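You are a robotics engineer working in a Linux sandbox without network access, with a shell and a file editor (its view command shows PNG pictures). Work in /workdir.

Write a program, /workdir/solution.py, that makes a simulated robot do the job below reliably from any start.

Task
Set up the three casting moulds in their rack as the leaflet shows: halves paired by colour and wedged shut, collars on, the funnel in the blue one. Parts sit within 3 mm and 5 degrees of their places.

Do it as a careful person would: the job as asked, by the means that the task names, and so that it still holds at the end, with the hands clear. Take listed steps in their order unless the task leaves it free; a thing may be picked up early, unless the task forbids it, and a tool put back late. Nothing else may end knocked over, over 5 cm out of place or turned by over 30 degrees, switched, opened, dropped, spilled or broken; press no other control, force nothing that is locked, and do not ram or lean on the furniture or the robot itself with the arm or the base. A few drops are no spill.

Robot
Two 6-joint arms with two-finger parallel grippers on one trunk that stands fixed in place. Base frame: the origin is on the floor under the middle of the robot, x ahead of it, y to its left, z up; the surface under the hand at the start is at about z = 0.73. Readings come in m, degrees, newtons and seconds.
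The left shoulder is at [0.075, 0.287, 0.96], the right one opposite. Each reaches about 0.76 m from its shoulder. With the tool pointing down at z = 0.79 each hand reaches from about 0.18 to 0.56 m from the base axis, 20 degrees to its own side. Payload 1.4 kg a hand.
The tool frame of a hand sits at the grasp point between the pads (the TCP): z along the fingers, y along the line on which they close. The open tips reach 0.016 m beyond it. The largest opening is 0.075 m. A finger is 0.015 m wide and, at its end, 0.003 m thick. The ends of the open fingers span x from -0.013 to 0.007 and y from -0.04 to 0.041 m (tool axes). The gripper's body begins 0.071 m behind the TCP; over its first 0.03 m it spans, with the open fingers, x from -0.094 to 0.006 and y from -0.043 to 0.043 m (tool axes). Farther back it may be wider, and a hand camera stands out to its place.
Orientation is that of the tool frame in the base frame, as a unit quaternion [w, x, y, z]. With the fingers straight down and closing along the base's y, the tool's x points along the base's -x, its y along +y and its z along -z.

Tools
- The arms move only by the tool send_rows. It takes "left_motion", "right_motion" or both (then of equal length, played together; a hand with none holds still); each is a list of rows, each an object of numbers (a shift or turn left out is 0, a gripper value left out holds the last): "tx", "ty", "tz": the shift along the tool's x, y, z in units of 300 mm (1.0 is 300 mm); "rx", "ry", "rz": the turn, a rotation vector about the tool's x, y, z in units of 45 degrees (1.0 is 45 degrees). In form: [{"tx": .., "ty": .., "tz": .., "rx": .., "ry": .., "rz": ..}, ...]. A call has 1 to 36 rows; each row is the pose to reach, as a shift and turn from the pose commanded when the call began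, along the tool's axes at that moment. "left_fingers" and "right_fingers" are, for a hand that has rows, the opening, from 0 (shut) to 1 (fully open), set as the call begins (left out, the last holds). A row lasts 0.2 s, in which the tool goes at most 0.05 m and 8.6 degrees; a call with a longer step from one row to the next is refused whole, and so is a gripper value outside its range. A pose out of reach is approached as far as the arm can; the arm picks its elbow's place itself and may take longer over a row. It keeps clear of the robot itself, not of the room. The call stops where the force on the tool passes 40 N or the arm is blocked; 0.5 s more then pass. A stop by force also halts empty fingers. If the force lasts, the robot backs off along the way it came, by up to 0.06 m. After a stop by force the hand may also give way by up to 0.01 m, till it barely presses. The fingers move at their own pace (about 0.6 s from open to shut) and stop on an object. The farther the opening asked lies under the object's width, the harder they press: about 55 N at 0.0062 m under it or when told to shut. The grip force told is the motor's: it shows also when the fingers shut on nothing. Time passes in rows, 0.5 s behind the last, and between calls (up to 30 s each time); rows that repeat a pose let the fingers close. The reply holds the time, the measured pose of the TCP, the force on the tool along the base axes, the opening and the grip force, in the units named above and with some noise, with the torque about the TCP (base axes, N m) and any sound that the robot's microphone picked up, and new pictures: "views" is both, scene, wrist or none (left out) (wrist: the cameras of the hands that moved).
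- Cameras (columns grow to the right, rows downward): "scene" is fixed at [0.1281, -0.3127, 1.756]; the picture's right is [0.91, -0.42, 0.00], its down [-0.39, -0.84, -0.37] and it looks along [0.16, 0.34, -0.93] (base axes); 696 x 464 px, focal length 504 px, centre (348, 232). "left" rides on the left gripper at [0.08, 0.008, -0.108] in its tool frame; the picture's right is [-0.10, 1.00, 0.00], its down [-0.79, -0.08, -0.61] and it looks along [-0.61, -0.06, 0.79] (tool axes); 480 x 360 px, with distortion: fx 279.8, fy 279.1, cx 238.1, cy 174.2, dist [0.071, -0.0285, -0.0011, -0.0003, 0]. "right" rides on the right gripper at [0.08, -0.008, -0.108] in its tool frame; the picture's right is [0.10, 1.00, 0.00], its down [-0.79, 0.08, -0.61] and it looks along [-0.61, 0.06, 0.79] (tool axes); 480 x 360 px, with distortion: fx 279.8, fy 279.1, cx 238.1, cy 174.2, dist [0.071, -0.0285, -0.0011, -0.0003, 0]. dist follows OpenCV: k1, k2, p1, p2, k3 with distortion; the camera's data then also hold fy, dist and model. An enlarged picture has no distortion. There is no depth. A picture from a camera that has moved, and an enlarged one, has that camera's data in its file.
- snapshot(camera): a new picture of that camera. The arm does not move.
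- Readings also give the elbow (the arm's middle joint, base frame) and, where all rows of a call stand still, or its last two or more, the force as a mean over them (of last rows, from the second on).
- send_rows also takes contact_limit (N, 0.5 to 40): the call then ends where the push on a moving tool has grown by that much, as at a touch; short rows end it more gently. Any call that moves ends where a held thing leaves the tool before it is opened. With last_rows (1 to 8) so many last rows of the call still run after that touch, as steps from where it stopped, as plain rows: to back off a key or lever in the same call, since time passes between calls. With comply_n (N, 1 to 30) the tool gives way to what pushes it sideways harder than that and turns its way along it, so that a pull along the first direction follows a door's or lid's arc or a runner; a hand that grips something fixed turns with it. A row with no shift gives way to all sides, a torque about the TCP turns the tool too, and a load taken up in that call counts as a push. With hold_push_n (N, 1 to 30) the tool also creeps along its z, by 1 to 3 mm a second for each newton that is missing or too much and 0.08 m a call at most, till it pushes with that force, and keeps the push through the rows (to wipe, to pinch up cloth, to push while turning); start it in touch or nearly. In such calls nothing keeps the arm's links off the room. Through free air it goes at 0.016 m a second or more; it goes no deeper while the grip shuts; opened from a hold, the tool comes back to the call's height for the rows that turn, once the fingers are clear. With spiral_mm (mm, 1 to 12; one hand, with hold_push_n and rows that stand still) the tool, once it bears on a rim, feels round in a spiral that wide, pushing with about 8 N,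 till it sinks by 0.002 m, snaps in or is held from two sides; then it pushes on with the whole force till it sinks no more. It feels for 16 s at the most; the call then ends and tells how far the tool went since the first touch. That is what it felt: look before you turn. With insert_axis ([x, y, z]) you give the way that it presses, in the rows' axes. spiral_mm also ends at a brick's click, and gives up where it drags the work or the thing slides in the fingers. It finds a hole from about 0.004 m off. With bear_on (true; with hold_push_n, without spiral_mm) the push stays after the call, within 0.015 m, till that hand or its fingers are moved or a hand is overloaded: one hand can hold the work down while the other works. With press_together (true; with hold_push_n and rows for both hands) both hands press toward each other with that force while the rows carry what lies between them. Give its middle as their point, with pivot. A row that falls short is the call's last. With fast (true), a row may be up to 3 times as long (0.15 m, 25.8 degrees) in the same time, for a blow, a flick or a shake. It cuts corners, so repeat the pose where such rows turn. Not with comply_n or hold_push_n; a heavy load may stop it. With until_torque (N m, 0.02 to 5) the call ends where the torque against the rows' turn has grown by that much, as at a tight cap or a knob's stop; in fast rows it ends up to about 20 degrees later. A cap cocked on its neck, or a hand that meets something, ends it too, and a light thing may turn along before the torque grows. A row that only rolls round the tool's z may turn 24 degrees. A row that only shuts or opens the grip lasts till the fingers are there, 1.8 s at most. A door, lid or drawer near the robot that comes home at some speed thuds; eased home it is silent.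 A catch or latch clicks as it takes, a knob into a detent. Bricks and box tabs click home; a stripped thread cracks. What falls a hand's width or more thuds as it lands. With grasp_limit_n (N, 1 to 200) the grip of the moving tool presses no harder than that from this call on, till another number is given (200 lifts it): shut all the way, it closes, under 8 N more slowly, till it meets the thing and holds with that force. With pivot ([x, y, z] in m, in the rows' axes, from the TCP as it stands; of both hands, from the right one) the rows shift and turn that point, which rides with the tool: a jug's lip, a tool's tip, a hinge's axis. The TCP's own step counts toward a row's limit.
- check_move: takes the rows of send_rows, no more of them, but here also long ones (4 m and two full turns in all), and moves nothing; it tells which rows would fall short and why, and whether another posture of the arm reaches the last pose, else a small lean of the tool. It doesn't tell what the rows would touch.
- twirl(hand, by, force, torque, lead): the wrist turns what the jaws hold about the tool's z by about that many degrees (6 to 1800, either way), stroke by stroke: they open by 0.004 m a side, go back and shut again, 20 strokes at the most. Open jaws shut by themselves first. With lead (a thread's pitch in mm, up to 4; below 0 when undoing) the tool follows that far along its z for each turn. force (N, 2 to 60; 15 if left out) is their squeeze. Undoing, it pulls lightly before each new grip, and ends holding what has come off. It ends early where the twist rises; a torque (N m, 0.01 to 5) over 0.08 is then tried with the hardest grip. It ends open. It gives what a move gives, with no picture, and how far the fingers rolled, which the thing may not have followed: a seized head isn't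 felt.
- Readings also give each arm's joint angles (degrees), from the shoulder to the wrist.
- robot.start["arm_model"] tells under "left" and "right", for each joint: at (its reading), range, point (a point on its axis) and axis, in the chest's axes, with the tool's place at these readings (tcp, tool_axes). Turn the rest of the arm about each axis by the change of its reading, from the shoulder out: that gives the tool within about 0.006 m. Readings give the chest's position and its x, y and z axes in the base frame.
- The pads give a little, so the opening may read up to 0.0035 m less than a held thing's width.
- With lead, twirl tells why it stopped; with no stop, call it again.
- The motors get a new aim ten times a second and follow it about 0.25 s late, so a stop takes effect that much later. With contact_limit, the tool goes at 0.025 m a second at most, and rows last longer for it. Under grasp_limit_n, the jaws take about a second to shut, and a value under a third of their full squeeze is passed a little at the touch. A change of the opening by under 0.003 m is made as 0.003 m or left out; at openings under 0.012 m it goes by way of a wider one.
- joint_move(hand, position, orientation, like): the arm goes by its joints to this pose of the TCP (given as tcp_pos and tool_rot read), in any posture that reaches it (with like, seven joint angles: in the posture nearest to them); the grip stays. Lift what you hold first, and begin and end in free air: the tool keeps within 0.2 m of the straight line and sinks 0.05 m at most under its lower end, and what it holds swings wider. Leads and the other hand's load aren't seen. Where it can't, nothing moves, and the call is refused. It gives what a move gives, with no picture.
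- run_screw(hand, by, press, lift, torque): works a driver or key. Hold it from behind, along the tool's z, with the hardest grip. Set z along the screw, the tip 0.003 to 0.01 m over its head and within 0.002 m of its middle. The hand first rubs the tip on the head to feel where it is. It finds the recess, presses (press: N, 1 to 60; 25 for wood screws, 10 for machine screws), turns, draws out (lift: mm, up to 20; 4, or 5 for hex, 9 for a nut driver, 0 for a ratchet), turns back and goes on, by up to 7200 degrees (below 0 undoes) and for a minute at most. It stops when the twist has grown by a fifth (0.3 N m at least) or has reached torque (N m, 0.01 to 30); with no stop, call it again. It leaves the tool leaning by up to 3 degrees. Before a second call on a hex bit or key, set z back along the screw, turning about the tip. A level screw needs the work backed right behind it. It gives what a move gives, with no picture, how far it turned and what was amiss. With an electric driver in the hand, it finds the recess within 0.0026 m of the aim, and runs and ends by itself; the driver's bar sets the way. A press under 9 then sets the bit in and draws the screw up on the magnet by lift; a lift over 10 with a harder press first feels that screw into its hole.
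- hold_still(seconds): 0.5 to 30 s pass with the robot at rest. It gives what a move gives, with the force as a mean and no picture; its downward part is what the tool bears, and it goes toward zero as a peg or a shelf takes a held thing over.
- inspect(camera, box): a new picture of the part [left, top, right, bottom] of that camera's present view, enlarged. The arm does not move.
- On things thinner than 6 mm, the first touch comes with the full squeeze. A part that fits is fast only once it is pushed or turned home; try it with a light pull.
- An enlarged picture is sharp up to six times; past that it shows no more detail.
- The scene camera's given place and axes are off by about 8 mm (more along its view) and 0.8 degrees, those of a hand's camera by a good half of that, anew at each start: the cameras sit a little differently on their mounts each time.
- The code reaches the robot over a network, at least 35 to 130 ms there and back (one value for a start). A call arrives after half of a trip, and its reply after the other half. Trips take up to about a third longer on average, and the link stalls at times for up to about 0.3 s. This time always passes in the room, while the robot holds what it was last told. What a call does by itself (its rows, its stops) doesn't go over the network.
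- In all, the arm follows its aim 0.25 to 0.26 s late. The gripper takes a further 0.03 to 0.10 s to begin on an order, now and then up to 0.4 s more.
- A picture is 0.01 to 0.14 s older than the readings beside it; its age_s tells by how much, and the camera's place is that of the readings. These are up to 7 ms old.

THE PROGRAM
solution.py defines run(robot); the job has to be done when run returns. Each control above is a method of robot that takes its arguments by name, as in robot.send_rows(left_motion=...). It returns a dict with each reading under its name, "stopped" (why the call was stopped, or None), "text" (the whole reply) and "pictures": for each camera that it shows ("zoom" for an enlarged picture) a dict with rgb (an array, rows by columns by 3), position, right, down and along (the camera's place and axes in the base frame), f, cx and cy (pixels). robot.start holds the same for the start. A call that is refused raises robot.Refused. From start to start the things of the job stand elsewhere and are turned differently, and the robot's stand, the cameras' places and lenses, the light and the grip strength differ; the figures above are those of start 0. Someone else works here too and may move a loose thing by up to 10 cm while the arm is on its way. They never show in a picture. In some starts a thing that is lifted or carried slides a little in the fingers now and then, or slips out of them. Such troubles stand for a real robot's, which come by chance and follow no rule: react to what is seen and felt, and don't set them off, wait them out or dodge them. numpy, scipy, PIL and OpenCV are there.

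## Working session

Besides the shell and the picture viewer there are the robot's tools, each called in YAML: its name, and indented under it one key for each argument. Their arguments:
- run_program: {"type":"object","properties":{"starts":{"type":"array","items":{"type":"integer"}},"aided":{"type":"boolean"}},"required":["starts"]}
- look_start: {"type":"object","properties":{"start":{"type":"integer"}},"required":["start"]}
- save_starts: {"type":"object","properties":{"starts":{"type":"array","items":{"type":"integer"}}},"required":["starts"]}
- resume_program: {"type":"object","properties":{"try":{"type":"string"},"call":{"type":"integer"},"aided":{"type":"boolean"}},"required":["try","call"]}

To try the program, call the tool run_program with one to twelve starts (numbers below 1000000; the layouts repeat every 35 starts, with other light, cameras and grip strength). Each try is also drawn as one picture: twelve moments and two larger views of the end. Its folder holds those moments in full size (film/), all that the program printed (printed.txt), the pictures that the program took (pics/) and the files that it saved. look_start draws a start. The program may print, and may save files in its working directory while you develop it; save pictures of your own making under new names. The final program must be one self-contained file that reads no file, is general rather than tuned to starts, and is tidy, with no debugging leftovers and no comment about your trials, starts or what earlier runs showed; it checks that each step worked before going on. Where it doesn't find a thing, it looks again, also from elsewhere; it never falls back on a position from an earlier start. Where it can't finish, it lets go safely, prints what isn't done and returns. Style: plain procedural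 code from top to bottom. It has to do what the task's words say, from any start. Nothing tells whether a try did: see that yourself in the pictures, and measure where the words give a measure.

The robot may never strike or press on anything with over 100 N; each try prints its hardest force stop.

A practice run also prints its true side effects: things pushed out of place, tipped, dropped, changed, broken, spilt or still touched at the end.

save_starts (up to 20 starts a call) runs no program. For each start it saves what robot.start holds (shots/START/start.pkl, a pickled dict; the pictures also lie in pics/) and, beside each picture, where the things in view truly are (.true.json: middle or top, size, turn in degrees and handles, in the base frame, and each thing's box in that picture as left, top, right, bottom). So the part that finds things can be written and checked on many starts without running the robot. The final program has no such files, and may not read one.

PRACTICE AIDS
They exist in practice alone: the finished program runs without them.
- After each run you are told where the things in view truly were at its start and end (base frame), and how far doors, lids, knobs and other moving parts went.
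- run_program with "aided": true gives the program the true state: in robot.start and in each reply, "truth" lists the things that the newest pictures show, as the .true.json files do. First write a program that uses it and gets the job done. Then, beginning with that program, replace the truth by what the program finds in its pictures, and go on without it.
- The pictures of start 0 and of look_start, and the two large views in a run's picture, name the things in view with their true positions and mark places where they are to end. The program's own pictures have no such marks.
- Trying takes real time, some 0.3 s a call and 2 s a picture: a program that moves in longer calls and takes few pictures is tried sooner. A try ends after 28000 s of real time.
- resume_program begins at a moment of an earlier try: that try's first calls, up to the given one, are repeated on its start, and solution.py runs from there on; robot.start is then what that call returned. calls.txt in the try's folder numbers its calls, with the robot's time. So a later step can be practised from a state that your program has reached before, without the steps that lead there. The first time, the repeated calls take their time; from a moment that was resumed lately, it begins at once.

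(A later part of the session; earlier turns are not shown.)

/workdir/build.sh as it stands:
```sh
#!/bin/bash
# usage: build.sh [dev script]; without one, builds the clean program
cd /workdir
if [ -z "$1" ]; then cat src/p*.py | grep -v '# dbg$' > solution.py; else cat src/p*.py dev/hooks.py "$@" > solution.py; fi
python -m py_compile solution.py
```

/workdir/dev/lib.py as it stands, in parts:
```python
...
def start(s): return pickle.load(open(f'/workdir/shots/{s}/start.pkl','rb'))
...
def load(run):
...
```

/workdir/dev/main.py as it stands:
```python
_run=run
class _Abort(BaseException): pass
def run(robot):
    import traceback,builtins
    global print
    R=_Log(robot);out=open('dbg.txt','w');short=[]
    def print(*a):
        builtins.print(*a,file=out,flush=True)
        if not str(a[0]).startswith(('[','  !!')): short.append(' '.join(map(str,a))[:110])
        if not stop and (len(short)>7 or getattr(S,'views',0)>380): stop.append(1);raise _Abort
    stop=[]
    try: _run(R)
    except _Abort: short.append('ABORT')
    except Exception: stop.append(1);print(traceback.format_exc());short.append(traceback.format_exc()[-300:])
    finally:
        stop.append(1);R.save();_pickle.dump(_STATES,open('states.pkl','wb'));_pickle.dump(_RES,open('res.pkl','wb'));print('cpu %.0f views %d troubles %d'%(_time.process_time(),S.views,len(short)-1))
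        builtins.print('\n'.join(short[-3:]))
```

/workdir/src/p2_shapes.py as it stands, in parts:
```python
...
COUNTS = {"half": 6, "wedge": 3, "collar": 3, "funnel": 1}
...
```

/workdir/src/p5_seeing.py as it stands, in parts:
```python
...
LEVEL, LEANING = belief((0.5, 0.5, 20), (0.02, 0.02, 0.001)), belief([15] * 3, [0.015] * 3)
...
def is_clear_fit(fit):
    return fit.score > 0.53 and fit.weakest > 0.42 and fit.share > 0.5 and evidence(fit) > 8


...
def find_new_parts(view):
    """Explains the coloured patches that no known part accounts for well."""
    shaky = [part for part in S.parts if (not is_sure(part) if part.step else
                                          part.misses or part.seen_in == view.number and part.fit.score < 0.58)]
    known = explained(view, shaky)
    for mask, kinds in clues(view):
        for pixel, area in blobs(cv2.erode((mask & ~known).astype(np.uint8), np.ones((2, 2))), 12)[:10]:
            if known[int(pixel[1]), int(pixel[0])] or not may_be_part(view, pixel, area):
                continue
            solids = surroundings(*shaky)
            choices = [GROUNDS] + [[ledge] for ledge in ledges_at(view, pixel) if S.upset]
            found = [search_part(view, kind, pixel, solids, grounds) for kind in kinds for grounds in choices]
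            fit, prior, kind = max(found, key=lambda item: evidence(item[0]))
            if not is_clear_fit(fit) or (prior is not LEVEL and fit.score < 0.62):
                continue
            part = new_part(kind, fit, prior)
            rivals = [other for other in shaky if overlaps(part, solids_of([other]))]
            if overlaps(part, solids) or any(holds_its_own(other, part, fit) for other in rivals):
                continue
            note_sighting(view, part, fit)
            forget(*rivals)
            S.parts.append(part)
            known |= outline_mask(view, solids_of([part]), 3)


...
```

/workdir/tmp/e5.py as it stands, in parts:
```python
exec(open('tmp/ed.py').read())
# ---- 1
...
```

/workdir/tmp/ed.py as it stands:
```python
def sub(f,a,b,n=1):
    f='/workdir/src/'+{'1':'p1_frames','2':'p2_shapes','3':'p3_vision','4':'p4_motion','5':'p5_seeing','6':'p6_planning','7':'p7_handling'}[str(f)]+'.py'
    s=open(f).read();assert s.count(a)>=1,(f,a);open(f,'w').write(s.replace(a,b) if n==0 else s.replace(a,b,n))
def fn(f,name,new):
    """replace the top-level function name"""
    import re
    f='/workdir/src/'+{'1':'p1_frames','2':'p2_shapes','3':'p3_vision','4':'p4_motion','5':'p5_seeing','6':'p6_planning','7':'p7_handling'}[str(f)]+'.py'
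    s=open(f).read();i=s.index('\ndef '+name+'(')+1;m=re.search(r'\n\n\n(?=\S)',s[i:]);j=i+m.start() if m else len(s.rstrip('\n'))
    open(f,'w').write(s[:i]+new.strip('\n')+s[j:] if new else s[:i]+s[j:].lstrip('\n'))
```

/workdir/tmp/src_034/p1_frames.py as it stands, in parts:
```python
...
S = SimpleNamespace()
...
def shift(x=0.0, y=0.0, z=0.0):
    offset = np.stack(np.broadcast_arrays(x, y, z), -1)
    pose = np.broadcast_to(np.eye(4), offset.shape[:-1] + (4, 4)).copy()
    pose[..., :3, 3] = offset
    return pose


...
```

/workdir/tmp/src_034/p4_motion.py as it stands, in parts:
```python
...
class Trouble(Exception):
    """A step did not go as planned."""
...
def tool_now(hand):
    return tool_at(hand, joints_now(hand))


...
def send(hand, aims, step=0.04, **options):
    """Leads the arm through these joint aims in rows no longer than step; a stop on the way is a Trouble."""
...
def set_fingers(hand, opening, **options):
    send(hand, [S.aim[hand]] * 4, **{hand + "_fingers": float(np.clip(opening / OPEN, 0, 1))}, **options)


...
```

```bash
cd /workdir && python - <<'E'
exec(open('tmp/ed.py').read())
sub(5,'''            if not is_clear_fit(fit) or (prior is not LEVEL and fit.score < 0.62):
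                continue
''','''            all_firm = all(step.firm for step in S.steps if step.kind == kind)
            if all_firm or not is_clear_fit(fit) or (prior is not LEVEL and fit.score < 0.62):
                continue
''')
E
sed -e 's/len(short)>7/len(short)>16/; s/>380/>520/; s/short\[-3:\]/short[-2:]/' dev/main.py > dev/main_long.py
cat > dev/drops.py <<'E'

# practice only: lets some parts fall during the lift, to exercise the recovery
_pick0=pick;_glide0=glide;_D={}
def pick(move):
    global glide
    if not _D:
        r=np.random.RandomState(int(abs(S.robot.start['left_tcp_pos'][0]*1e4+S.robot.start['right_tcp_pos'][1]*1e7))%2**31)
        _D.update(r=r,n=dict.fromkeys(COUNTS,0),at={'half':set(r.choice(6,1)),'wedge':set(r.choice(4,2,replace=False)),'collar':set(r.choice(4,1)),'funnel':set(r.choice(2,1))})
    def g(hand,tool,*a,**k):
        kind=move.part.kind
        if S.held:
            _D['n'][kind]+=1
            if _D['n'][kind]-1 in _D['at'][kind]:
                r=_D['r'];now=tool_now(hand);h=min((tool-now)[2,3],r.uniform(.03,.075))
                _glide0(hand,shift(z=h)@now)
                held,S.held=S.held,None
                try:
                    set_fingers(hand,S.opening[hand]+.006);send(hand,[S.aim[hand]]*2);set_fingers(hand,0)
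                finally: S.held=held
                send(hand,[S.aim[hand]]*3)
                raise Trouble('LET FALL %s from %.0f mm'%(kind,h*1e3))
        return _glide0(hand,tool,*a,**k)
    glide=g
    try: return _pick0(move)
    finally: glide=_glide0
E
./build.sh dev/drops.py dev/main_long.py && echo ok
```

```text
ok
```

run_program:
  starts: [175,178,179,182,186,190,193,195,202,207]
  aided: true

```text
start 175: the program ran to its end; ended at 1073 s after 593 calls; force stops 0; side effects: none; picture: runs/037_start175/film.png
truly, at the start (base frame, m): blue-striped mould half middle [0.438, 0.233, 0.784], turned 79.0 degrees; blue-striped mould half middle [0.276, -0.083, 0.784], turned -89.0 degrees; wooden wedge middle [0.206, 0.105, 0.777], turned -90.0 degrees; pouring collar middle [0.25, 0.244, 0.755], turned -77.0 degrees; green-striped mould half middle [0.392, 0.352, 0.784], turned -159.0 degrees; green-striped mould half middle [0.403, -0.271, 0.784], turned -42.0 degrees; wooden wedge middle [0.206, 0.03, 0.777], turned -90.0 degrees; pouring collar middle [0.258, 0.167, 0.755], turned 140.0 degrees; yellow-striped mould half middle [0.277, 0.398, 0.784], turned 41.0 degrees; yellow-striped mould half middle [0.324, -0.21, 0.784], turned -27.0 degrees; wooden wedge middle [0.206, -0.045, 0.777], turned -90.0 degrees; pouring collar middle [0.25, -0.256, 0.755], turned -115.0 degrees; slip funnel middle [0.352, -0.36, 0.772], turned 59.0 degrees; casting rack middle [0.369, 0.03, 0.777], turned -90.0 degrees; casting mould board middle [0.325, 0.03, 0.748], turned -90.0 degrees; casting mould leaflet middle [0.643, 0.004, 0.863], turned -81.0 degrees
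truly, at the end (base frame, m): blue-striped mould half middle [0.363, 0.13, 0.804], turned 90.0 degrees; blue-striped mould half middle [0.388, 0.129, 0.804], turned -90.0 degrees; wooden wedge middle [0.338, -0.07, 0.8], turned -90.0 degrees; pouring collar middle [0.376, 0.129, 0.852], turned 60.0 degrees; green-striped mould half middle [0.363, 0.03, 0.804], turned 90.0 degrees; green-striped mould half middle [0.388, 0.03, 0.804], turned -90.0 degrees; wooden wedge middle [0.338, 0.13, 0.801], turned -90.0 degrees; pouring collar middle [0.375, 0.03, 0.852], turned 90.0 degrees; yellow-striped mould half middle [0.363, -0.069, 0.804], turned 90.0 degrees; yellow-striped mould half middle [0.388, -0.07, 0.804], turned -90.0 degrees; wooden wedge middle [0.338, 0.029, 0.8], turned -90.0 degrees; pouring collar middle [0.375, -0.07, 0.852], turned 132.0 degrees
All three moulds are set up.
cpu 310 views 172 troubles 5

start 178: the program ran to its end; ended at 1261 s after 729 calls; force stops 0; side effects: none; picture: runs/037_start178/film.png
truly, at the start (base frame, m): blue-striped mould half middle [0.293, 0.581, 0.784], turned 133.0 degrees; blue-striped mould half middle [0.249, 0.02, 0.784], turned 135.0 degrees; wooden wedge middle [0.206, 0.255, 0.777], turned -90.0 degrees; pouring collar middle [0.265, 0.514, 0.755], turned 170.0 degrees; green-striped mould half middle [0.365, 0.464, 0.784], turned 65.0 degrees; green-striped mould half middle [0.468, 0.062, 0.784], turned -171.0 degrees; wooden wedge middle [0.206, 0.18, 0.777], turned -90.0 degrees; pouring collar middle [0.266, 0.376, 0.755], turned 75.0 degrees; yellow-striped mould half middle [0.267, 0.139, 0.784], turned 83.0 degrees; yellow-striped mould half middle [0.36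, -0.201, 0.784], turned 18.0 degrees; wooden wedge middle [0.206, 0.105, 0.777], turned -90.0 degrees; pouring collar middle [0.334, -0.052, 0.755], turned -131.0 degrees; slip funnel middle [0.296, -0.13, 0.772], turned 87.0 degrees; casting rack middle [0.369, 0.18, 0.777], turned -90.0 degrees; casting mould board middle [0.325, 0.18, 0.748], turned -90.0 degrees; casting mould leaflet middle [0.642, 0.081, 0.863], turned -90.0 degrees
truly, at the end (base frame, m): blue-striped mould half middle [0.363, 0.28, 0.804], turned 90.0 degrees; blue-striped mould half middle [0.388, 0.28, 0.804], turned -90.0 degrees; wooden wedge middle [0.338, 0.181, 0.801], turned -90.0 degrees; pouring collar middle [0.375, 0.28, 0.852], turned -134.0 degrees; green-striped mould half middle [0.363, 0.18, 0.804], turned 90.0 degrees; green-striped mould half middle [0.388, 0.18, 0.804], turned -90.0 degrees; wooden wedge middle [0.338, 0.281, 0.801], turned -90.0 degrees; pouring collar middle [0.375, 0.18, 0.852], turned 74.0 degrees; yellow-striped mould half middle [0.363, 0.08, 0.804], turned 90.0 degrees; yellow-striped mould half middle [0.388, 0.08, 0.804], turned -90.0 degrees; wooden wedge middle [0.338, 0.08, 0.801], turned -90.0 degrees; pouring collar middle [0.375, 0.08, 0.852], turned 62.0 degrees; slip funnel middle [0.376, 0.281, 0.875], turned 131.0 degrees
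All three moulds are set up.
cpu 264 views 224 troubles 4

start 179: the program ran to its end; ended at 3133 s after 996 calls; force stops 0; side effects: sm wedge on the floor; sm green front is still touched; picture: runs/037_start179/film.png
truly, at the start (base frame, m): blue-striped mould half middle [0.498, 0.536, 0.784], turned 83.0 degrees; blue-striped mould half middle [0.367, 0.12, 0.784], turned -53.0 degrees; wooden wedge middle [0.306, 0.355, 0.777], turned -90.0 degrees; pouring collar middle [0.394, 0.662, 0.755], turned -92.0 degrees; green-striped mould half middle [0.355, 0.448, 0.784], turned 154.0 degrees; green-striped mould half middle [0.438, 0.056, 0.784], turned -87.0 degrees; wooden wedge middle [0.306, 0.28, 0.777], turned -90.0 degrees; pouring collar middle [0.401, 0.583, 0.755], turned -167.0 degrees; yellow-striped mould half middle [0.484, 0.658, 0.784], turned 147.0 degrees; yellow-striped mould half middle [0.57, 0.102, 0.784], turned 65.0 degrees; wooden wedge middle [0.306, 0.205, 0.777], turned -90.0 degrees; pouring collar middle [0.355, 0.04, 0.755], turned -90.0 degrees; slip funnel middle [0.408, -0.101, 0.76], turned -127.0 degrees; casting rack middle [0.469, 0.28, 0.777], turned -90.0 degrees; casting mould board middle [0.425, 0.28, 0.748], turned -90.0 degrees; casting mould leaflet middle [0.735, 0.361, 0.863], turned -95.0 degrees
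truly, at the end (base frame, m): blue-striped mould half middle [0.428, 0.381, 0.804], turned 90.0 degrees; blue-striped mould half middle [0.453, 0.381, 0.804], turned -90.0 degrees; wooden wedge middle [0.57, 0.196, 0.746], turned 77.0 degrees; pouring collar middle [0.394, 0.662, 0.755], turned -92.0 degrees; green-striped mould half middle [0.426, 0.282, 0.804], turned 90.0 degrees; green-striped mould half middle [0.45, 0.279, 0.905], turned 90.0 degrees; pouring collar middle [0.401, 0.583, 0.755], turned -167.0 degrees; yellow-striped mould half middle [0.276, 0.111, 0.784], turned -31.0 degrees; yellow-striped mould half middle [0.263, 0.089, 0.784], turned 149.0 degrees; wooden wedge middle [0.403, 0.38, 0.801], turned -90.0 degrees; pouring collar middle [0.355, 0.04, 0.755], turned -90.0 degrees; slip funnel middle [0.408, -0.101, 0.76], turned -127.0 degrees; casting rack middle [0.434, 0.281, 0.777], turned -90.0 degrees; casting mould board middle [0.425, 0.28, 0.748], turned -90.0 degrees; casting mould leaflet middle [0.735, 0.361, 0.863], turned -95.0 degrees
 > 0.3 else bench @ on_bench(part.pose)
                            ~~~~~~~^^^^^^^^^^^^
  File "solution.py", line 1841, in is_seen
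    return part.seen_in == view.number and any(part is other for other in S.parts)
           ^^^^^^^^^^^^
AttributeError: 'NoneType' object has no attribute 'seen_in'

cpu 1834 views 359 troubles 11

start 182: the program ran to its end; ended at 1109 s after 682 calls; force stops 0; side effects: none; picture: runs/037_start182/film.png
truly, at the start (base frame, m): blue-striped mould half middle [0.402, 0.392, 0.784], turned 81.0 degrees; blue-striped mould half middle [0.457, -0.176, 0.784], turned 80.0 degrees; wooden wedge middle [0.206, 0.205, 0.777], turned -90.0 degrees; pouring collar middle [0.257, 0.471, 0.755], turned 84.0 degrees; green-striped mould half middle [0.382, 0.519, 0.784], turned -41.0 degrees; green-striped mould half middle [0.342, -0.144, 0.784], turned 135.0 degrees; wooden wedge middle [0.206, 0.13, 0.777], turned -90.0 degrees; pouring collar middle [0.243, 0.306, 0.755], turned -142.0 degrees; yellow-striped mould half middle [0.354, 0.35, 0.784], turned -90.0 degrees; yellow-striped mould half middle [0.436, -0.09, 0.784], turned 90.0 degrees; wooden wedge middle [0.206, 0.055, 0.777], turned -90.0 degrees; pouring collar middle [0.288, -0.076, 0.755], turned -179.0 degrees; slip funnel middle [0.351, -0.25, 0.772], turned -158.0 degrees; casting rack middle [0.369, 0.13, 0.777], turned -90.0 degrees; casting mould board middle [0.325, 0.13, 0.748], turned -90.0 degrees; casting mould leaflet middle [0.647, 0.105, 0.863], turned -90.0 degrees
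truly, at the end (base frame, m): blue-striped mould half middle [0.363, 0.231, 0.804], turned 90.0 degrees; blue-striped mould half middle [0.388, 0.231, 0.804], turned -90.0 degrees; wooden wedge middle [0.338, 0.032, 0.8], turned -90.0 degrees; pouring collar middle [0.375, 0.13, 0.852], turned -161.0 degrees; green-striped mould half middle [0.388, 0.13, 0.804], turned -90.0 degrees; green-striped mould half middle [0.363, 0.13, 0.804], turned 90.0 degrees; wooden wedge middle [0.338, 0.231, 0.801], turned -90.0 degrees; pouring collar middle [0.375, 0.031, 0.852], turned 67.0 degrees; yellow-striped mould half middle [0.388, 0.031, 0.804], turned -90.0 degrees; yellow-striped mould half middle [0.363, 0.031, 0.804], turned 90.0 degrees; wooden wedge middle [0.338, 0.13, 0.8], turned -90.0 degrees; pouring collar middle [0.375, 0.231, 0.852], turned -164.0 degrees; slip funnel middle [0.375, 0.23, 0.875], turned -96.0 degrees
All three moulds are set up.
cpu 235 views 197 troubles 5

start 186: the program ran to its end; ended at 1936 s after 880 calls; force stops 0; side effects: none; picture: runs/037_start186/film.png
truly, at the start (base frame, m): blue-striped mould half middle [0.281, 0.39, 0.784], turned 24.0 degrees; blue-striped mould half middle [0.325, -0.072, 0.784], turned 118.0 degrees; wooden wedge middle [0.206, 0.205, 0.777], turned -90.0 degrees; pouring collar middle [0.275, 0.488, 0.755], turned 92.0 degrees; green-striped mould half middle [0.341, 0.501, 0.784], turned 71.0 degrees; green-striped mould half middle [0.447, -0.166, 0.784], turned -4.0 degrees; wooden wedge middle [0.206, 0.13, 0.777], turned -90.0 degrees; pouring collar middle [0.266, 0.299, 0.755], turned -64.0 degrees; yellow-striped mould half middle [0.267, 0.219, 0.784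], turned 87.0 degrees; yellow-striped mould half middle [0.474, -0.095, 0.784], turned 96.0 degrees; wooden wedge middle [0.206, 0.055, 0.777], turned -90.0 degrees; pouring collar middle [0.255, -0.11, 0.755], turned -90.0 degrees; slip funnel middle [0.33, -0.253, 0.772], turned -85.0 degrees; casting rack middle [0.369, 0.13, 0.777], turned -90.0 degrees; casting mould board middle [0.325, 0.13, 0.748], turned -90.0 degrees; casting mould leaflet middle [0.648, 0.091, 0.863], turned -90.0 degrees
truly, at the end (base frame, m): blue-striped mould half middle [0.363, 0.23, 0.804], turned 90.0 degrees; blue-striped mould half middle [0.388, 0.229, 0.804], turned -90.0 degrees; pouring collar middle [0.376, 0.129, 0.852], turned 73.0 degrees; green-striped mould half middle [0.363, 0.13, 0.804], turned 90.0 degrees; green-striped mould half middle [0.388, 0.129, 0.804], turned -90.0 degrees; wooden wedge middle [0.338, 0.131, 0.801], turned -90.0 degrees; pouring collar middle [0.375, 0.23, 0.852], turned -46.0 degrees; yellow-striped mould half middle [0.387, 0.03, 0.804], turned -89.0 degrees; yellow-striped mould half middle [0.362, 0.029, 0.804], turned 91.0 degrees; wooden wedge middle [0.338, 0.23, 0.801], turned -90.0 degrees; pouring collar middle [0.255, -0.11, 0.755], turned -90.0 degrees; slip funnel middle [0.376, 0.23, 0.875], turned -15.0 degrees
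Not done: wedge of the yellow mould, collar of the yellow mould
cpu 511 views 309 troubles 9

start 190: the program ran to its end; ended at 1521 s after 864 calls; force stops 0; side effects: none; picture: runs/037_start190/film.png
truly, at the start (base frame, m): blue-striped mould half middle [0.304, 0.439, 0.784], turned -82.0 degrees; blue-striped mould half middle [0.243, -0.204, 0.784], turned -150.0 degrees; wooden wedge middle [0.206, 0.105, 0.777], turned -90.0 degrees; pouring collar middle [0.345, 0.338, 0.755], turned -176.0 degrees; green-striped mould half middle [0.255, 0.153, 0.784], turned 96.0 degrees; green-striped mould half middle [0.425, -0.298, 0.784], turned 59.0 degrees; wooden wedge middle [0.206, 0.03, 0.777], turned -90.0 degrees; pouring collar middle [0.275, 0.259, 0.755], turned -118.0 degrees; yellow-striped mould half middle [0.466, 0.055, 0.784], turned -97.0 degrees; yellow-striped mould half middle [0.373, -0.221, 0.784], turned -84.0 degrees; wooden wedge middle [0.206, -0.045, 0.777], turned -90.0 degrees; pouring collar middle [0.239, -0.289, 0.755], turned -37.0 degrees; slip funnel middle [0.3, -0.372, 0.772], turned 151.0 degrees; casting rack middle [0.369, 0.03, 0.777], turned -90.0 degrees; casting mould board middle [0.325, 0.03, 0.748], turned -90.0 degrees; casting mould leaflet middle [0.629, -0.035, 0.863], turned -88.0 degrees
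truly, at the end (base frame, m): blue-striped mould half middle [0.388, 0.13, 0.804], turned -90.0 degrees; blue-striped mould half middle [0.363, 0.13, 0.804], turned 90.0 degrees; wooden wedge middle [0.338, -0.069, 0.8], turned -90.0 degrees; pouring collar middle [0.375, 0.031, 0.852], turned -53.0 degrees; green-striped mould half middle [0.388, 0.031, 0.804], turned -90.0 degrees; green-striped mould half middle [0.363, 0.031, 0.804], turned 90.0 degrees; wooden wedge middle [0.338, 0.13, 0.801], turned -90.0 degrees; pouring collar middle [0.375, 0.13, 0.852], turned 19.0 degrees; yellow-striped mould half middle [0.388, -0.069, 0.804], turned -90.0 degrees; yellow-striped mould half middle [0.363, -0.069, 0.804], turned 90.0 degrees; wooden wedge middle [0.338, 0.03, 0.8], turned -90.0 degrees; pouring collar middle [0.375, -0.068, 0.852], turned 68.0 degrees; slip funnel middle [0.375, 0.131, 0.875], turned 150.0 degrees
All three moulds are set up.
cpu 369 views 245 troubles 11

start 193: the program ran to its end; ended at 1549 s after 906 calls; force stops 0; side effects: none; picture: runs/037_start193/film.png
truly, at the start (base frame, m): blue-striped mould half middle [0.463, 0.034, 0.784], turned 33.0 degrees; blue-striped mould half middle [0.275, -0.342, 0.784], turned 60.0 degrees; wooden wedge middle [0.522, 0.08, 0.746], turned 35.0 degrees; pouring collar middle [0.751, 0.274, 0.755], turned -32.0 degrees; green-striped mould half middle [0.798, 0.174, 0.784], turned -74.0 degrees; green-striped mould half middle [0.421, -0.427, 0.745], turned -150.0 degrees; wooden wedge middle [0.414, 0.052, 0.777], turned -135.0 degrees; pouring collar middle [0.634, 0.157, 0.755], turned -21.0 degrees; yellow-striped mould half middle [0.712, 0.07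, 0.784], turned 86.0 degrees; yellow-striped mould half middle [0.546, -0.18, 0.784], turned 43.0 degrees; wooden wedge middle [0.361, -0.001, 0.777], turned -135.0 degrees; pouring collar middle [0.327, -0.12, 0.755], turned -116.0 degrees; slip funnel middle [0.245, -0.262, 0.772], turned 159.0 degrees; casting mould board middle [0.499, -0.032, 0.748], turned -135.0 degrees; casting rack middle [0.53, -0.063, 0.777], turned -135.0 degrees
truly, at the end (base frame, m): blue-striped mould half middle [0.596, 0.011, 0.804], turned 45.0 degrees; blue-striped mould half middle [0.613, -0.007, 0.804], turned -135.0 degrees; wooden wedge middle [0.438, -0.112, 0.8], turned -135.0 degrees; pouring collar middle [0.464, -0.139, 0.852], turned -66.0 degrees; green-striped mould half middle [0.525, -0.059, 0.804], turned 45.0 degrees; green-striped mould half middle [0.543, -0.077, 0.804], turned -135.0 degrees; wooden wedge middle [0.508, -0.041, 0.8], turned -135.0 degrees; pouring collar middle [0.605, 0.003, 0.852], turned -83.0 degrees; yellow-striped mould half middle [0.472, -0.148, 0.804], turned -135.0 degrees; yellow-striped mould half middle [0.454, -0.13, 0.804], turned 45.0 degrees; wooden wedge middle [0.58, 0.03, 0.8], turned -135.0 degrees; pouring collar middle [0.534, -0.068, 0.852], turned -173.0 degrees; slip funnel middle [0.606, 0.002, 0.875], turned -125.0 degrees
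All three moulds are set up.
cpu 309 views 273 troubles 5

start 195: the program ran to its end; ended at 1341 s after 716 calls; force stops 0; side effects: none; picture: runs/037_start195/film.png
truly, at the start (base frame, m): blue-striped mould half middle [0.472, 0.165, 0.784], turned -63.0 degrees; blue-striped mould half middle [0.242, 0.01, 0.784], turned 167.0 degrees; pouring collar middle [0.295, 0.519, 0.755], turned -162.0 degrees; green-striped mould half middle [0.261, 0.266, 0.784], turned 140.0 degrees; green-striped mould half middle [0.369, -0.025, 0.784], turned 162.0 degrees; wooden wedge middle [0.206, 0.18, 0.777], turned -90.0 degrees; pouring collar middle [0.262, 0.422, 0.755], turned -10.0 degrees; yellow-striped mould half middle [0.362, 0.566, 0.784], turned -99.0 degrees; yellow-striped mould half middle [0.491, -0.103, 0.784], turned 41.0 degrees; wooden wedge middle [0.206, 0.105, 0.777], turned -90.0 degrees; pouring collar middle [0.232, -0.119, 0.755], turned 87.0 degrees; slip funnel middle [0.347, -0.208, 0.772], turned 63.0 degrees; casting rack middle [0.369, 0.18, 0.777], turned -90.0 degrees; casting mould board middle [0.325, 0.18, 0.748], turned -90.0 degrees; casting mould leaflet middle [0.638, 0.261, 0.863], turned -92.0 degrees; tall kiln prop middle [0.38, -0.14, 0.624], turned -90.0 degrees
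truly, at the end (base frame, m): blue-striped mould half middle [0.388, 0.279, 0.804], turned -90.0 degrees; blue-striped mould half middle [0.363, 0.279, 0.804], turned 90.0 degrees; wooden wedge middle [0.338, 0.28, 0.8], turned -90.0 degrees; pouring collar middle [0.376, 0.18, 0.852], turned 167.0 degrees; green-striped mould half middle [0.363, 0.181, 0.804], turned 90.0 degrees; green-striped mould half middle [0.388, 0.18, 0.804], turned -90.0 degrees; wooden wedge middle [0.338, 0.18, 0.801], turned -90.0 degrees; pouring collar middle [0.375, 0.28, 0.852], turned 137.0 degrees; yellow-striped mould half middle [0.388, 0.08, 0.804], turned -90.0 degrees; yellow-striped mould half middle [0.363, 0.08, 0.804], turned 90.0 degrees; wooden wedge middle [0.338, 0.081, 0.799], turned -90.0 degrees; pouring collar middle [0.376, 0.08, 0.852], turned -110.0 degrees; slip funnel middle [0.375, 0.28, 0.875], turned 131.0 degrees
All three moulds are set up.
cpu 414 views 214 troubles 5

start 202: the program ran to its end; ended at 1180 s after 653 calls; force stops 0; side effects: none; picture: runs/037_start202/film.png
truly, at the start (base frame, m): blue-striped mould half middle [0.426, 0.492, 0.784], turned -9.0 degrees; blue-striped mould half middle [0.488, -0.149, 0.784], turned -178.0 degrees; wooden wedge middle [0.206, 0.205, 0.777], turned -90.0 degrees; pouring collar middle [0.265, 0.43, 0.755], turned -90.0 degrees; green-striped mould half middle [0.249, 0.261, 0.784], turned -19.0 degrees; green-striped mould half middle [0.445, -0.211, 0.784], turned -105.0 degrees; wooden wedge middle [0.206, 0.13, 0.777], turned -90.0 degrees; pouring collar middle [0.256, 0.321, 0.755], turned 179.0 degrees; yellow-striped mould half middle [0.454, 0.331,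 0.784], turned -36.0 degrees; yellow-striped mould half middle [0.378, -0.27, 0.784], turned 43.0 degrees; wooden wedge middle [0.206, 0.055, 0.777], turned -90.0 degrees; pouring collar middle [0.301, -0.131, 0.755], turned 132.0 degrees; slip funnel middle [0.293, -0.228, 0.772], turned -34.0 degrees; casting rack middle [0.369, 0.13, 0.777], turned -90.0 degrees; casting mould board middle [0.325, 0.13, 0.748], turned -90.0 degrees; casting mould leaflet middle [0.657, 0.112, 0.863], turned -90.0 degrees
truly, at the end (base frame, m): blue-striped mould half middle [0.388, 0.231, 0.804], turned -90.0 degrees; blue-striped mould half middle [0.363, 0.231, 0.804], turned 90.0 degrees; wooden wedge middle [0.338, 0.231, 0.801], turned -90.0 degrees; pouring collar middle [0.376, 0.231, 0.852], turned 149.0 degrees; green-striped mould half middle [0.363, 0.13, 0.804], turned 90.0 degrees; green-striped mould half middle [0.388, 0.13, 0.804], turned -90.0 degrees; wooden wedge middle [0.338, 0.131, 0.8], turned -90.0 degrees; pouring collar middle [0.376, 0.13, 0.852], turned 14.0 degrees; yellow-striped mould half middle [0.388, 0.031, 0.804], turned -90.0 degrees; yellow-striped mould half middle [0.363, 0.031, 0.804], turned 90.0 degrees; wooden wedge middle [0.338, 0.031, 0.799], turned -90.0 degrees; pouring collar middle [0.376, 0.031, 0.852], turned 17.0 degrees; slip funnel middle [0.376, 0.231, 0.875], turned 32.0 degrees
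All three moulds are set up.
cpu 276 views 195 troubles 4

start 207: the program ran to its end; ended at 1024 s after 613 calls; force stops 0; side effects: none; picture: runs/037_start207/film.png
truly, at the start (base frame, m): blue-striped mould half middle [0.254, 0.492, 0.784], turned -126.0 degrees; blue-striped mould half middle [0.391, -0.19, 0.784], turned 47.0 degrees; wooden wedge middle [0.206, 0.255, 0.777], turned -90.0 degrees; pouring collar middle [0.29, 0.584, 0.755], turned -48.0 degrees; green-striped mould half middle [0.259, 0.198, 0.784], turned -13.0 degrees; green-striped mould half middle [0.27, 0.283, 0.784], turned 120.0 degrees; wooden wedge middle [0.206, 0.18, 0.777], turned -90.0 degrees; pouring collar middle [0.26, 0.423, 0.755], turned -93.0 degrees; yellow-striped mould half middle [0.328, 0.449, 0.784], turned -46.0 degrees; yellow-striped mould half middle [0.261, 0.007, 0.784], turned 57.0 degrees; wooden wedge middle [0.206, 0.105, 0.777], turned -90.0 degrees; pouring collar middle [0.336, -0.05, 0.755], turned -5.0 degrees; slip funnel middle [0.311, -0.127, 0.772], turned 73.0 degrees; casting rack middle [0.369, 0.18, 0.777], turned -90.0 degrees; casting mould board middle [0.325, 0.18, 0.748], turned -90.0 degrees
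truly, at the end (base frame, m): blue-striped mould half middle [0.388, 0.28, 0.804], turned -90.0 degrees; blue-striped mould half middle [0.363, 0.28, 0.804], turned 90.0 degrees; wooden wedge middle [0.338, 0.079, 0.801], turned -90.0 degrees; pouring collar middle [0.375, 0.18, 0.852], turned -76.0 degrees; green-striped mould half middle [0.388, 0.18, 0.804], turned -90.0 degrees; green-striped mould half middle [0.363, 0.18, 0.804], turned 90.0 degrees; wooden wedge middle [0.338, 0.179, 0.801], turned -90.0 degrees; pouring collar middle [0.376, 0.279, 0.852], turned -58.0 degrees; yellow-striped mould half middle [0.388, 0.081, 0.804], turned -90.0 degrees; yellow-striped mould half middle [0.363, 0.081, 0.804], turned 90.0 degrees; wooden wedge middle [0.338, 0.279, 0.8], turned -90.0 degrees; pouring collar middle [0.375, 0.081, 0.852], turned -43.0 degrees; slip funnel middle [0.377, 0.279, 0.875], turned 85.0 degrees
All three moulds are set up.
cpu 253 views 180 troubles 4
```

```bash
cd /workdir && ./build.sh && for d in runs/037_*; do echo "== $d"; grep -v -E '^\[|^  !!' $d/dbg.txt | cut -c1-120; done
```

```text
== runs/037_start175
back half of the green mould: LET FALL half from 68 mm
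wedge of the blue mould: LET FALL wedge from 50 mm
wedge of the yellow mould: LET FALL wedge from 67 mm
collar of the green mould: LET FALL collar from 68 mm
funnel of the blue mould: LET FALL funnel from 51 mm
All three moulds are set up.
cpu 310 views 172 troubles 5
== runs/037_start178
back half of the blue mould: LET FALL half from 42 mm
wedge of the green mould: LET FALL wedge from 37 mm
wedge of the green mould: LET FALL wedge from 71 mm
collar of the yellow mould: LET FALL collar from 69 mm
All three moulds are set up.
cpu 264 views 224 troubles 4
== runs/037_start179
front half of the green mould: LET FALL half from 32 mm
wedge of the green mould: LET FALL wedge from 63 mm
wedge of the green mould: not in its place
wedge of the green mould: LET FALL wedge from 42 mm
wedge of the green mould: no way to take a wedge
front half of the green mould: the left hand met something on its way
front half of the green mould: the left hand met something on its way
back half of the green mould: not in its place
front half of the green mould: the left hand met something on its way
back half of the green mould: not in its place
Traceback (most recent call last):
  File "solution.py", line 2471, in run
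    try: _run(R)
         ~~~~^^^
  File "solution.py", line 2360, in run
    work_through_steps()
    ~~~~~~~~~~~~~~~~~~^^
  File "solution.py", line 2345, in work_through_steps
    work_on(step)
    ~~~~~~~^^^^^^
  File "solution.py", line 2318, in work_on
    set_down(move, step if move.final else None)
    ~~~~~~~~^^^^^^^^^^^^^^^^^^^^^^^^^^^^^^^^^^^^
  File "solution.py", line 2065, in set_down
    seat = lower_into_seat(move, step)
  File "solution.py", line 2010, in lower_into_seat
    seat = find_seat(move, step)
  File "solution.py", line 1969, in find_seat
    return seat_in_view(check_hold(move.hand), step, move.end)
  File "solution.py", line 1928, in seat_in_view
    side = (inverse(bench) @ appears("back half"))[1, 3] - end[1, 3]
                             ~~~~~~~^^^^^^^^^^^^^
  File "solution.py", line 1923, in appears
    return part.fit.pose if is_seen(part, view) and part.fit.weakest > 0.3 else bench @ on_bench(part.pose)
                            ~~~~~~~^^^^^^^^^^^^
  File "solution.py", line 1841, in is_seen
    return part.seen_in == view.number and any(part is other for other in S.parts)
           ^^^^^^^^^^^^
AttributeError: 'NoneType' object has no attribute 'seen_in'

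cpu 1834 views 359 troubles 11
== runs/037_start182
back half of the green mould: LET FALL half from 57 mm
front half of the blue mould: the left arm stopped short (stopped in row 6 (left hand): the held thing left the tool; th
wedge of the blue mould: LET FALL wedge from 58 mm
wedge of the blue mould: LET FALL wedge from 68 mm
collar of the yellow mould: LET FALL collar from 43 mm
All three moulds are set up.
cpu 235 views 197 troubles 5
== runs/037_start186
front half of the blue mould: LET FALL half from 70 mm
wedge of the blue mould: LET FALL wedge from 33 mm
wedge of the yellow mould: LET FALL wedge from 42 mm
wedge of the yellow mould: no wedge found
wedge of the yellow mould: no wedge found
wedge of the yellow mould: no wedge found
wedge of the yellow mould: no wedge found
wedge of the yellow mould: no wedge found
funnel of the blue mould: LET FALL funnel from 67 mm
Not done: wedge of the yellow mould, collar of the yellow mould
cpu 511 views 309 troubles 9
== runs/037_start190
back half of the yellow mould: LET FALL half from 68 mm
front half of the green mould: the right arm stopped short (stopped in row 7 (right hand): the held thing left the tool;
front half of the green mould: the right arm stopped short (stopped in row 8 (right hand): the held thing left the tool;
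front half of the green mould: the left hand met something on its way
wedge of the blue mould: LET FALL wedge from 46 mm
wedge of the yellow mould: LET FALL wedge from 75 mm
wedge of the yellow mould: the fingers did not close on the wedge as planned
wedge of the yellow mould: the fingers did not close on the wedge as planned
wedge of the yellow mould: the fingers did not close on the wedge as planned
wedge of the yellow mould: the fingers did not close on the wedge as planned
collar of the yellow mould: LET FALL collar from 51 mm
All three moulds are set up.
cpu 369 views 245 troubles 11
== runs/037_start193
back half of the yellow mould: LET FALL half from 55 mm
wedge of the yellow mould: LET FALL wedge from 50 mm
wedge of the yellow mould: LET FALL wedge from 56 mm
collar of the yellow mould: LET FALL collar from 73 mm
funnel of the blue mould: LET FALL funnel from 45 mm
All three moulds are set up.
cpu 309 views 273 troubles 5
== runs/037_start195
front half of the green mould: LET FALL half from 32 mm
wedge of the blue mould: LET FALL wedge from 49 mm
wedge of the blue mould: LET FALL wedge from 35 mm
wedge of the yellow mould: not in its place
collar of the yellow mould: LET FALL collar from 63 mm
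All three moulds are set up.
cpu 414 views 214 troubles 5
== runs/037_start202
back half of the yellow mould: the left arm stopped short (stopped in row 4 (left hand): the held thing left the tool; t
wedge of the blue mould: LET FALL wedge from 49 mm
wedge of the blue mould: LET FALL wedge from 42 mm
wedge of the yellow mould: not in its place
All three moulds are set up.
cpu 276 views 195 troubles 4
== runs/037_start207
front half of the green mould: LET FALL half from 54 mm
wedge of the green mould: LET FALL wedge from 45 mm
wedge of the yellow mould: LET FALL wedge from 37 mm
collar of the green mould: LET FALL collar from 44 mm
All three moulds are set up.
cpu 253 views 180 troubles 4
```

```bash
cd /workdir && python - <<'E'
import pickle,numpy as np
log=pickle.load(open('runs/037_start179/log.pkl','rb'))
prev={}
for i,l in enumerate(log):
    for t in l[2].get('truth') or []:
        if 'rack' in t['name']:
            c=np.array(t['centre'])
            if 'r' not in prev or np.abs(c-prev['r']).max()>.0015: print(i,l[0],t['name'],c,t.get('turn'));prev['r']=c
E
grep -n -m1 'wedge blue' runs/037_start179/dbg.txt | cut -c1-20; grep -v -E 'lined|pressed|pushed' runs/037_start179/dbg.txt | sed -n '/wedge green/,$p' | cut -c1-135 | head -48
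```

```text
0 None casting rack [0.469 0.28  0.777] None
450 send_rows casting rack [0.434 0.281 0.779] None
451 send_rows casting rack [0.433 0.281 0.777] None
81:[287 v88] wedge b
[330 v99] wedge green left final cost 3.8 from (-154.5 -0.5 1.1) w40 tilt 12>12
[332 v100]   pick 0.035 seen 0.78 (1.2 0.3 -0.3) 0.3deg gap 0.6
[335 v101]   pick 0.0 seen 0.94 (1.0 -0.1 1.0) 0.5deg gap 1.0
[339 v101]   grip 39.1 of 40.0, 29N res (-0.6 0.0 0.3)
wedge of the green mould: LET FALL wedge from 63 mm
[364 v109] wedge green left final cost 2.9 from (-153.4 53.6 1.5) w40 tilt 18>18
[367 v110]   pick 0.035 seen 0.66 (0.2 -0.4 -0.6) 0.3deg gap 10.7
[370 v111]   pick 0.0 seen 0.91 (-0.4 -0.3 0.7) 0.3deg gap 11.5
[374 v111]   grip 39.5 of 40.0, 29N res (-1.4 -1.2 0.3)
[385 v115]   lowered 1.5deg (1.3 0.2 -23.3) res (-0.3 0.1 13.1) F [0.5, 1.0, 10.4] held 0.81
[391 v117]   lowered 2.0deg (-4.0 -0.4 -1.4) res (1.6 -0.1 1.8) F [0.0, 0.0, 1.3] held 0.77
[396 v118]   CHECK wedge g (-0.1 1.7 3.3) (-2.4 -0.1 -0.0) e0.76 u0.75 s0.48 n45 TRUE (-0.5 2.0 2.0) 3
[398 v119]   CHECK wedge g (-0.7 2.1 3.3) (-2.1 -0.1 -0.1) e0.94 u0.63 s0.84 n47 TRUE (-0.5 2.0 2.0) 3
[400 v120]   CHECK wedge g (-0.7 2.2 3.2) (-1.9 -0.1 -0.1) e0.99 u0.60 s0.85 n47 TRUE (-0.5 2.0 2.0) 3
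[402 v121]   CHECK wedge g (-0.7 2.2 3.2) (-1.9 -0.1 -0.1) e0.99 u0.60 UNSEEN m0 TRUE (-0.5 2.0 2.0) 3
[416 v123]   CHECK wedge g (-0.5 2.1 -0.7) (-0.9 -0.3 -0.0) e0.77 u0.95 s0.72 n23 TRUE (-0.5 2.0 -2.0) 1
[418 v124]   CHECK wedge g (-0.5 2.1 -0.7) (-0.9 -0.3 -0.0) e0.77 u0.95 UNSEEN m0 TRUE (-0.5 2.0 -2.0) 1
[420 v125]   CHECK wedge g (0.3 2.5 -1.9) (-0.6 -1.3 -0.5) e0.94 u0.52 s0.73 n48 TRUE (-0.5 2.0 -2.0) 1
[422 v126]   CHECK wedge g (0.1 3.0 -1.8) (-0.0 -1.1 -0.4) e1.10 u0.40 s0.75 n48 TRUE (-0.5 2.0 -2.0) 1
wedge of the green mould: not in its place
[440 v134] wedge green left final cost 3.3 from (-21.1 3.0 21.7) w40 tilt 49>48
[442 v135]   pick 0.035 seen 0.59 (-0.5 -0.4 -0.8) 1.0deg gap 5.2
[445 v136]   pick 0.0 seen 0.60 (0.6 -0.5 -0.3) 0.8deg gap 4.2
[449 v136]   grip 39.1 of 40.0, 30N res (-1.5 0.0 -1.3)
wedge of the green mould: LET FALL wedge from 42 mm
[475 v145]   lowered 1.4deg (-34.1 -3.5 -2.2) res (1.3 -0.7 4.1) F [1.0, -2.7, 0.9] held 0.88
[480 v146]   CHECK back half g (-1.3 -1.6 1.7) (-1.0 -0.1 -0.4) e0.52 u0.45 UNSEEN m0 TRUE (-36.0 1.0 -0.5) 0
[480 v146]   CHECK front half g (-1.1 0.1 0.6) (-0.7 0.3 -0.7) e0.27 u0.56 UNSEEN m1 TRUE (-8.0 1.0 -0.5) 0
[482 v147]   CHECK front half g (-1.1 -1.4 1.8) (-1.1 0.5 -0.8) e0.46 u0.31 s0.71 n48 TRUE (-8.0 1.0 -0.5) 0
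wedge of the green mould: no way to take a wedge
[562 v186] front half green left VIA (-160.0 180.0 0.0) cost 5.8 from (-14.1 0.2 20.1) w58 tilt 24>24
[564 v187]   pick 0.035 seen 0.54 (-0.3 0.8 -0.4) 0.1deg gap 6.7
[567 v188]   pick 0.0 seen 0.51 (-0.1 0.5 0.4) 0.5deg gap 7.1
[572 v188]   grip 57.8 of 58.0, 31N res (-1.1 -0.6 0.6)
[583 v192]   lowered 1.2deg (-26.0 -6.5 -7.9) res (-0.5 0.3 6.3) F [-1.9, 0.5, 6.2] held 0.85
[604 v201] front half green left final cost 1.8 from (-161.2 178.9 1.7) w58 tilt 18>18
[606 v202]   pick 0.035 seen 0.88 (-0.7 0.4 0.9) 0.3deg gap 17.9
[609 v203]   pick 0.0 seen 0.90 (0.2 0.9 1.6) 0.4deg gap 18.3
[613 v203]   grip 57.8 of 58.0, 30N res (0.8 -2.2 0.6)
front half of the green mould: the left hand met something on its way
[631 v209]   lowered 0.5deg (-0.4 2.1 -1.0) res (0.2 -0.0 5.5) F [3.9, 0.7, 2.9] held 0.88
[652 v218] front half green left final cost 2.2 from (-19.1 228.8 0.7) w58 tilt 30>30
[654 v219]   pick 0.035 seen 0.86 (-0.8 0.6 0.9) 0.4deg gap 3.8
[657 v220]   pick 0.0 seen 0.77 (-0.7 -0.4 1.4) 0.3deg gap 5.3
[661 v220]   grip 57.8 of 58.0, 31N res (-2.2 -1.6 -1.5)
front half of the green mould: the left hand met something on its way
[679 v226]   lowered 0.8deg (3.2 2.4 -3.5) res (-1.5 -0.1 6.5) F [1.4, -1.6, 8.0] held 0.87
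[684 v227]   CHECK back half g (-0.8 -0.8 1.4) (-0.6 -0.2 -0.5) e0.35 u0.83 UNSEEN m1 TRUE (-78.0 2.0 2.5) 17
```

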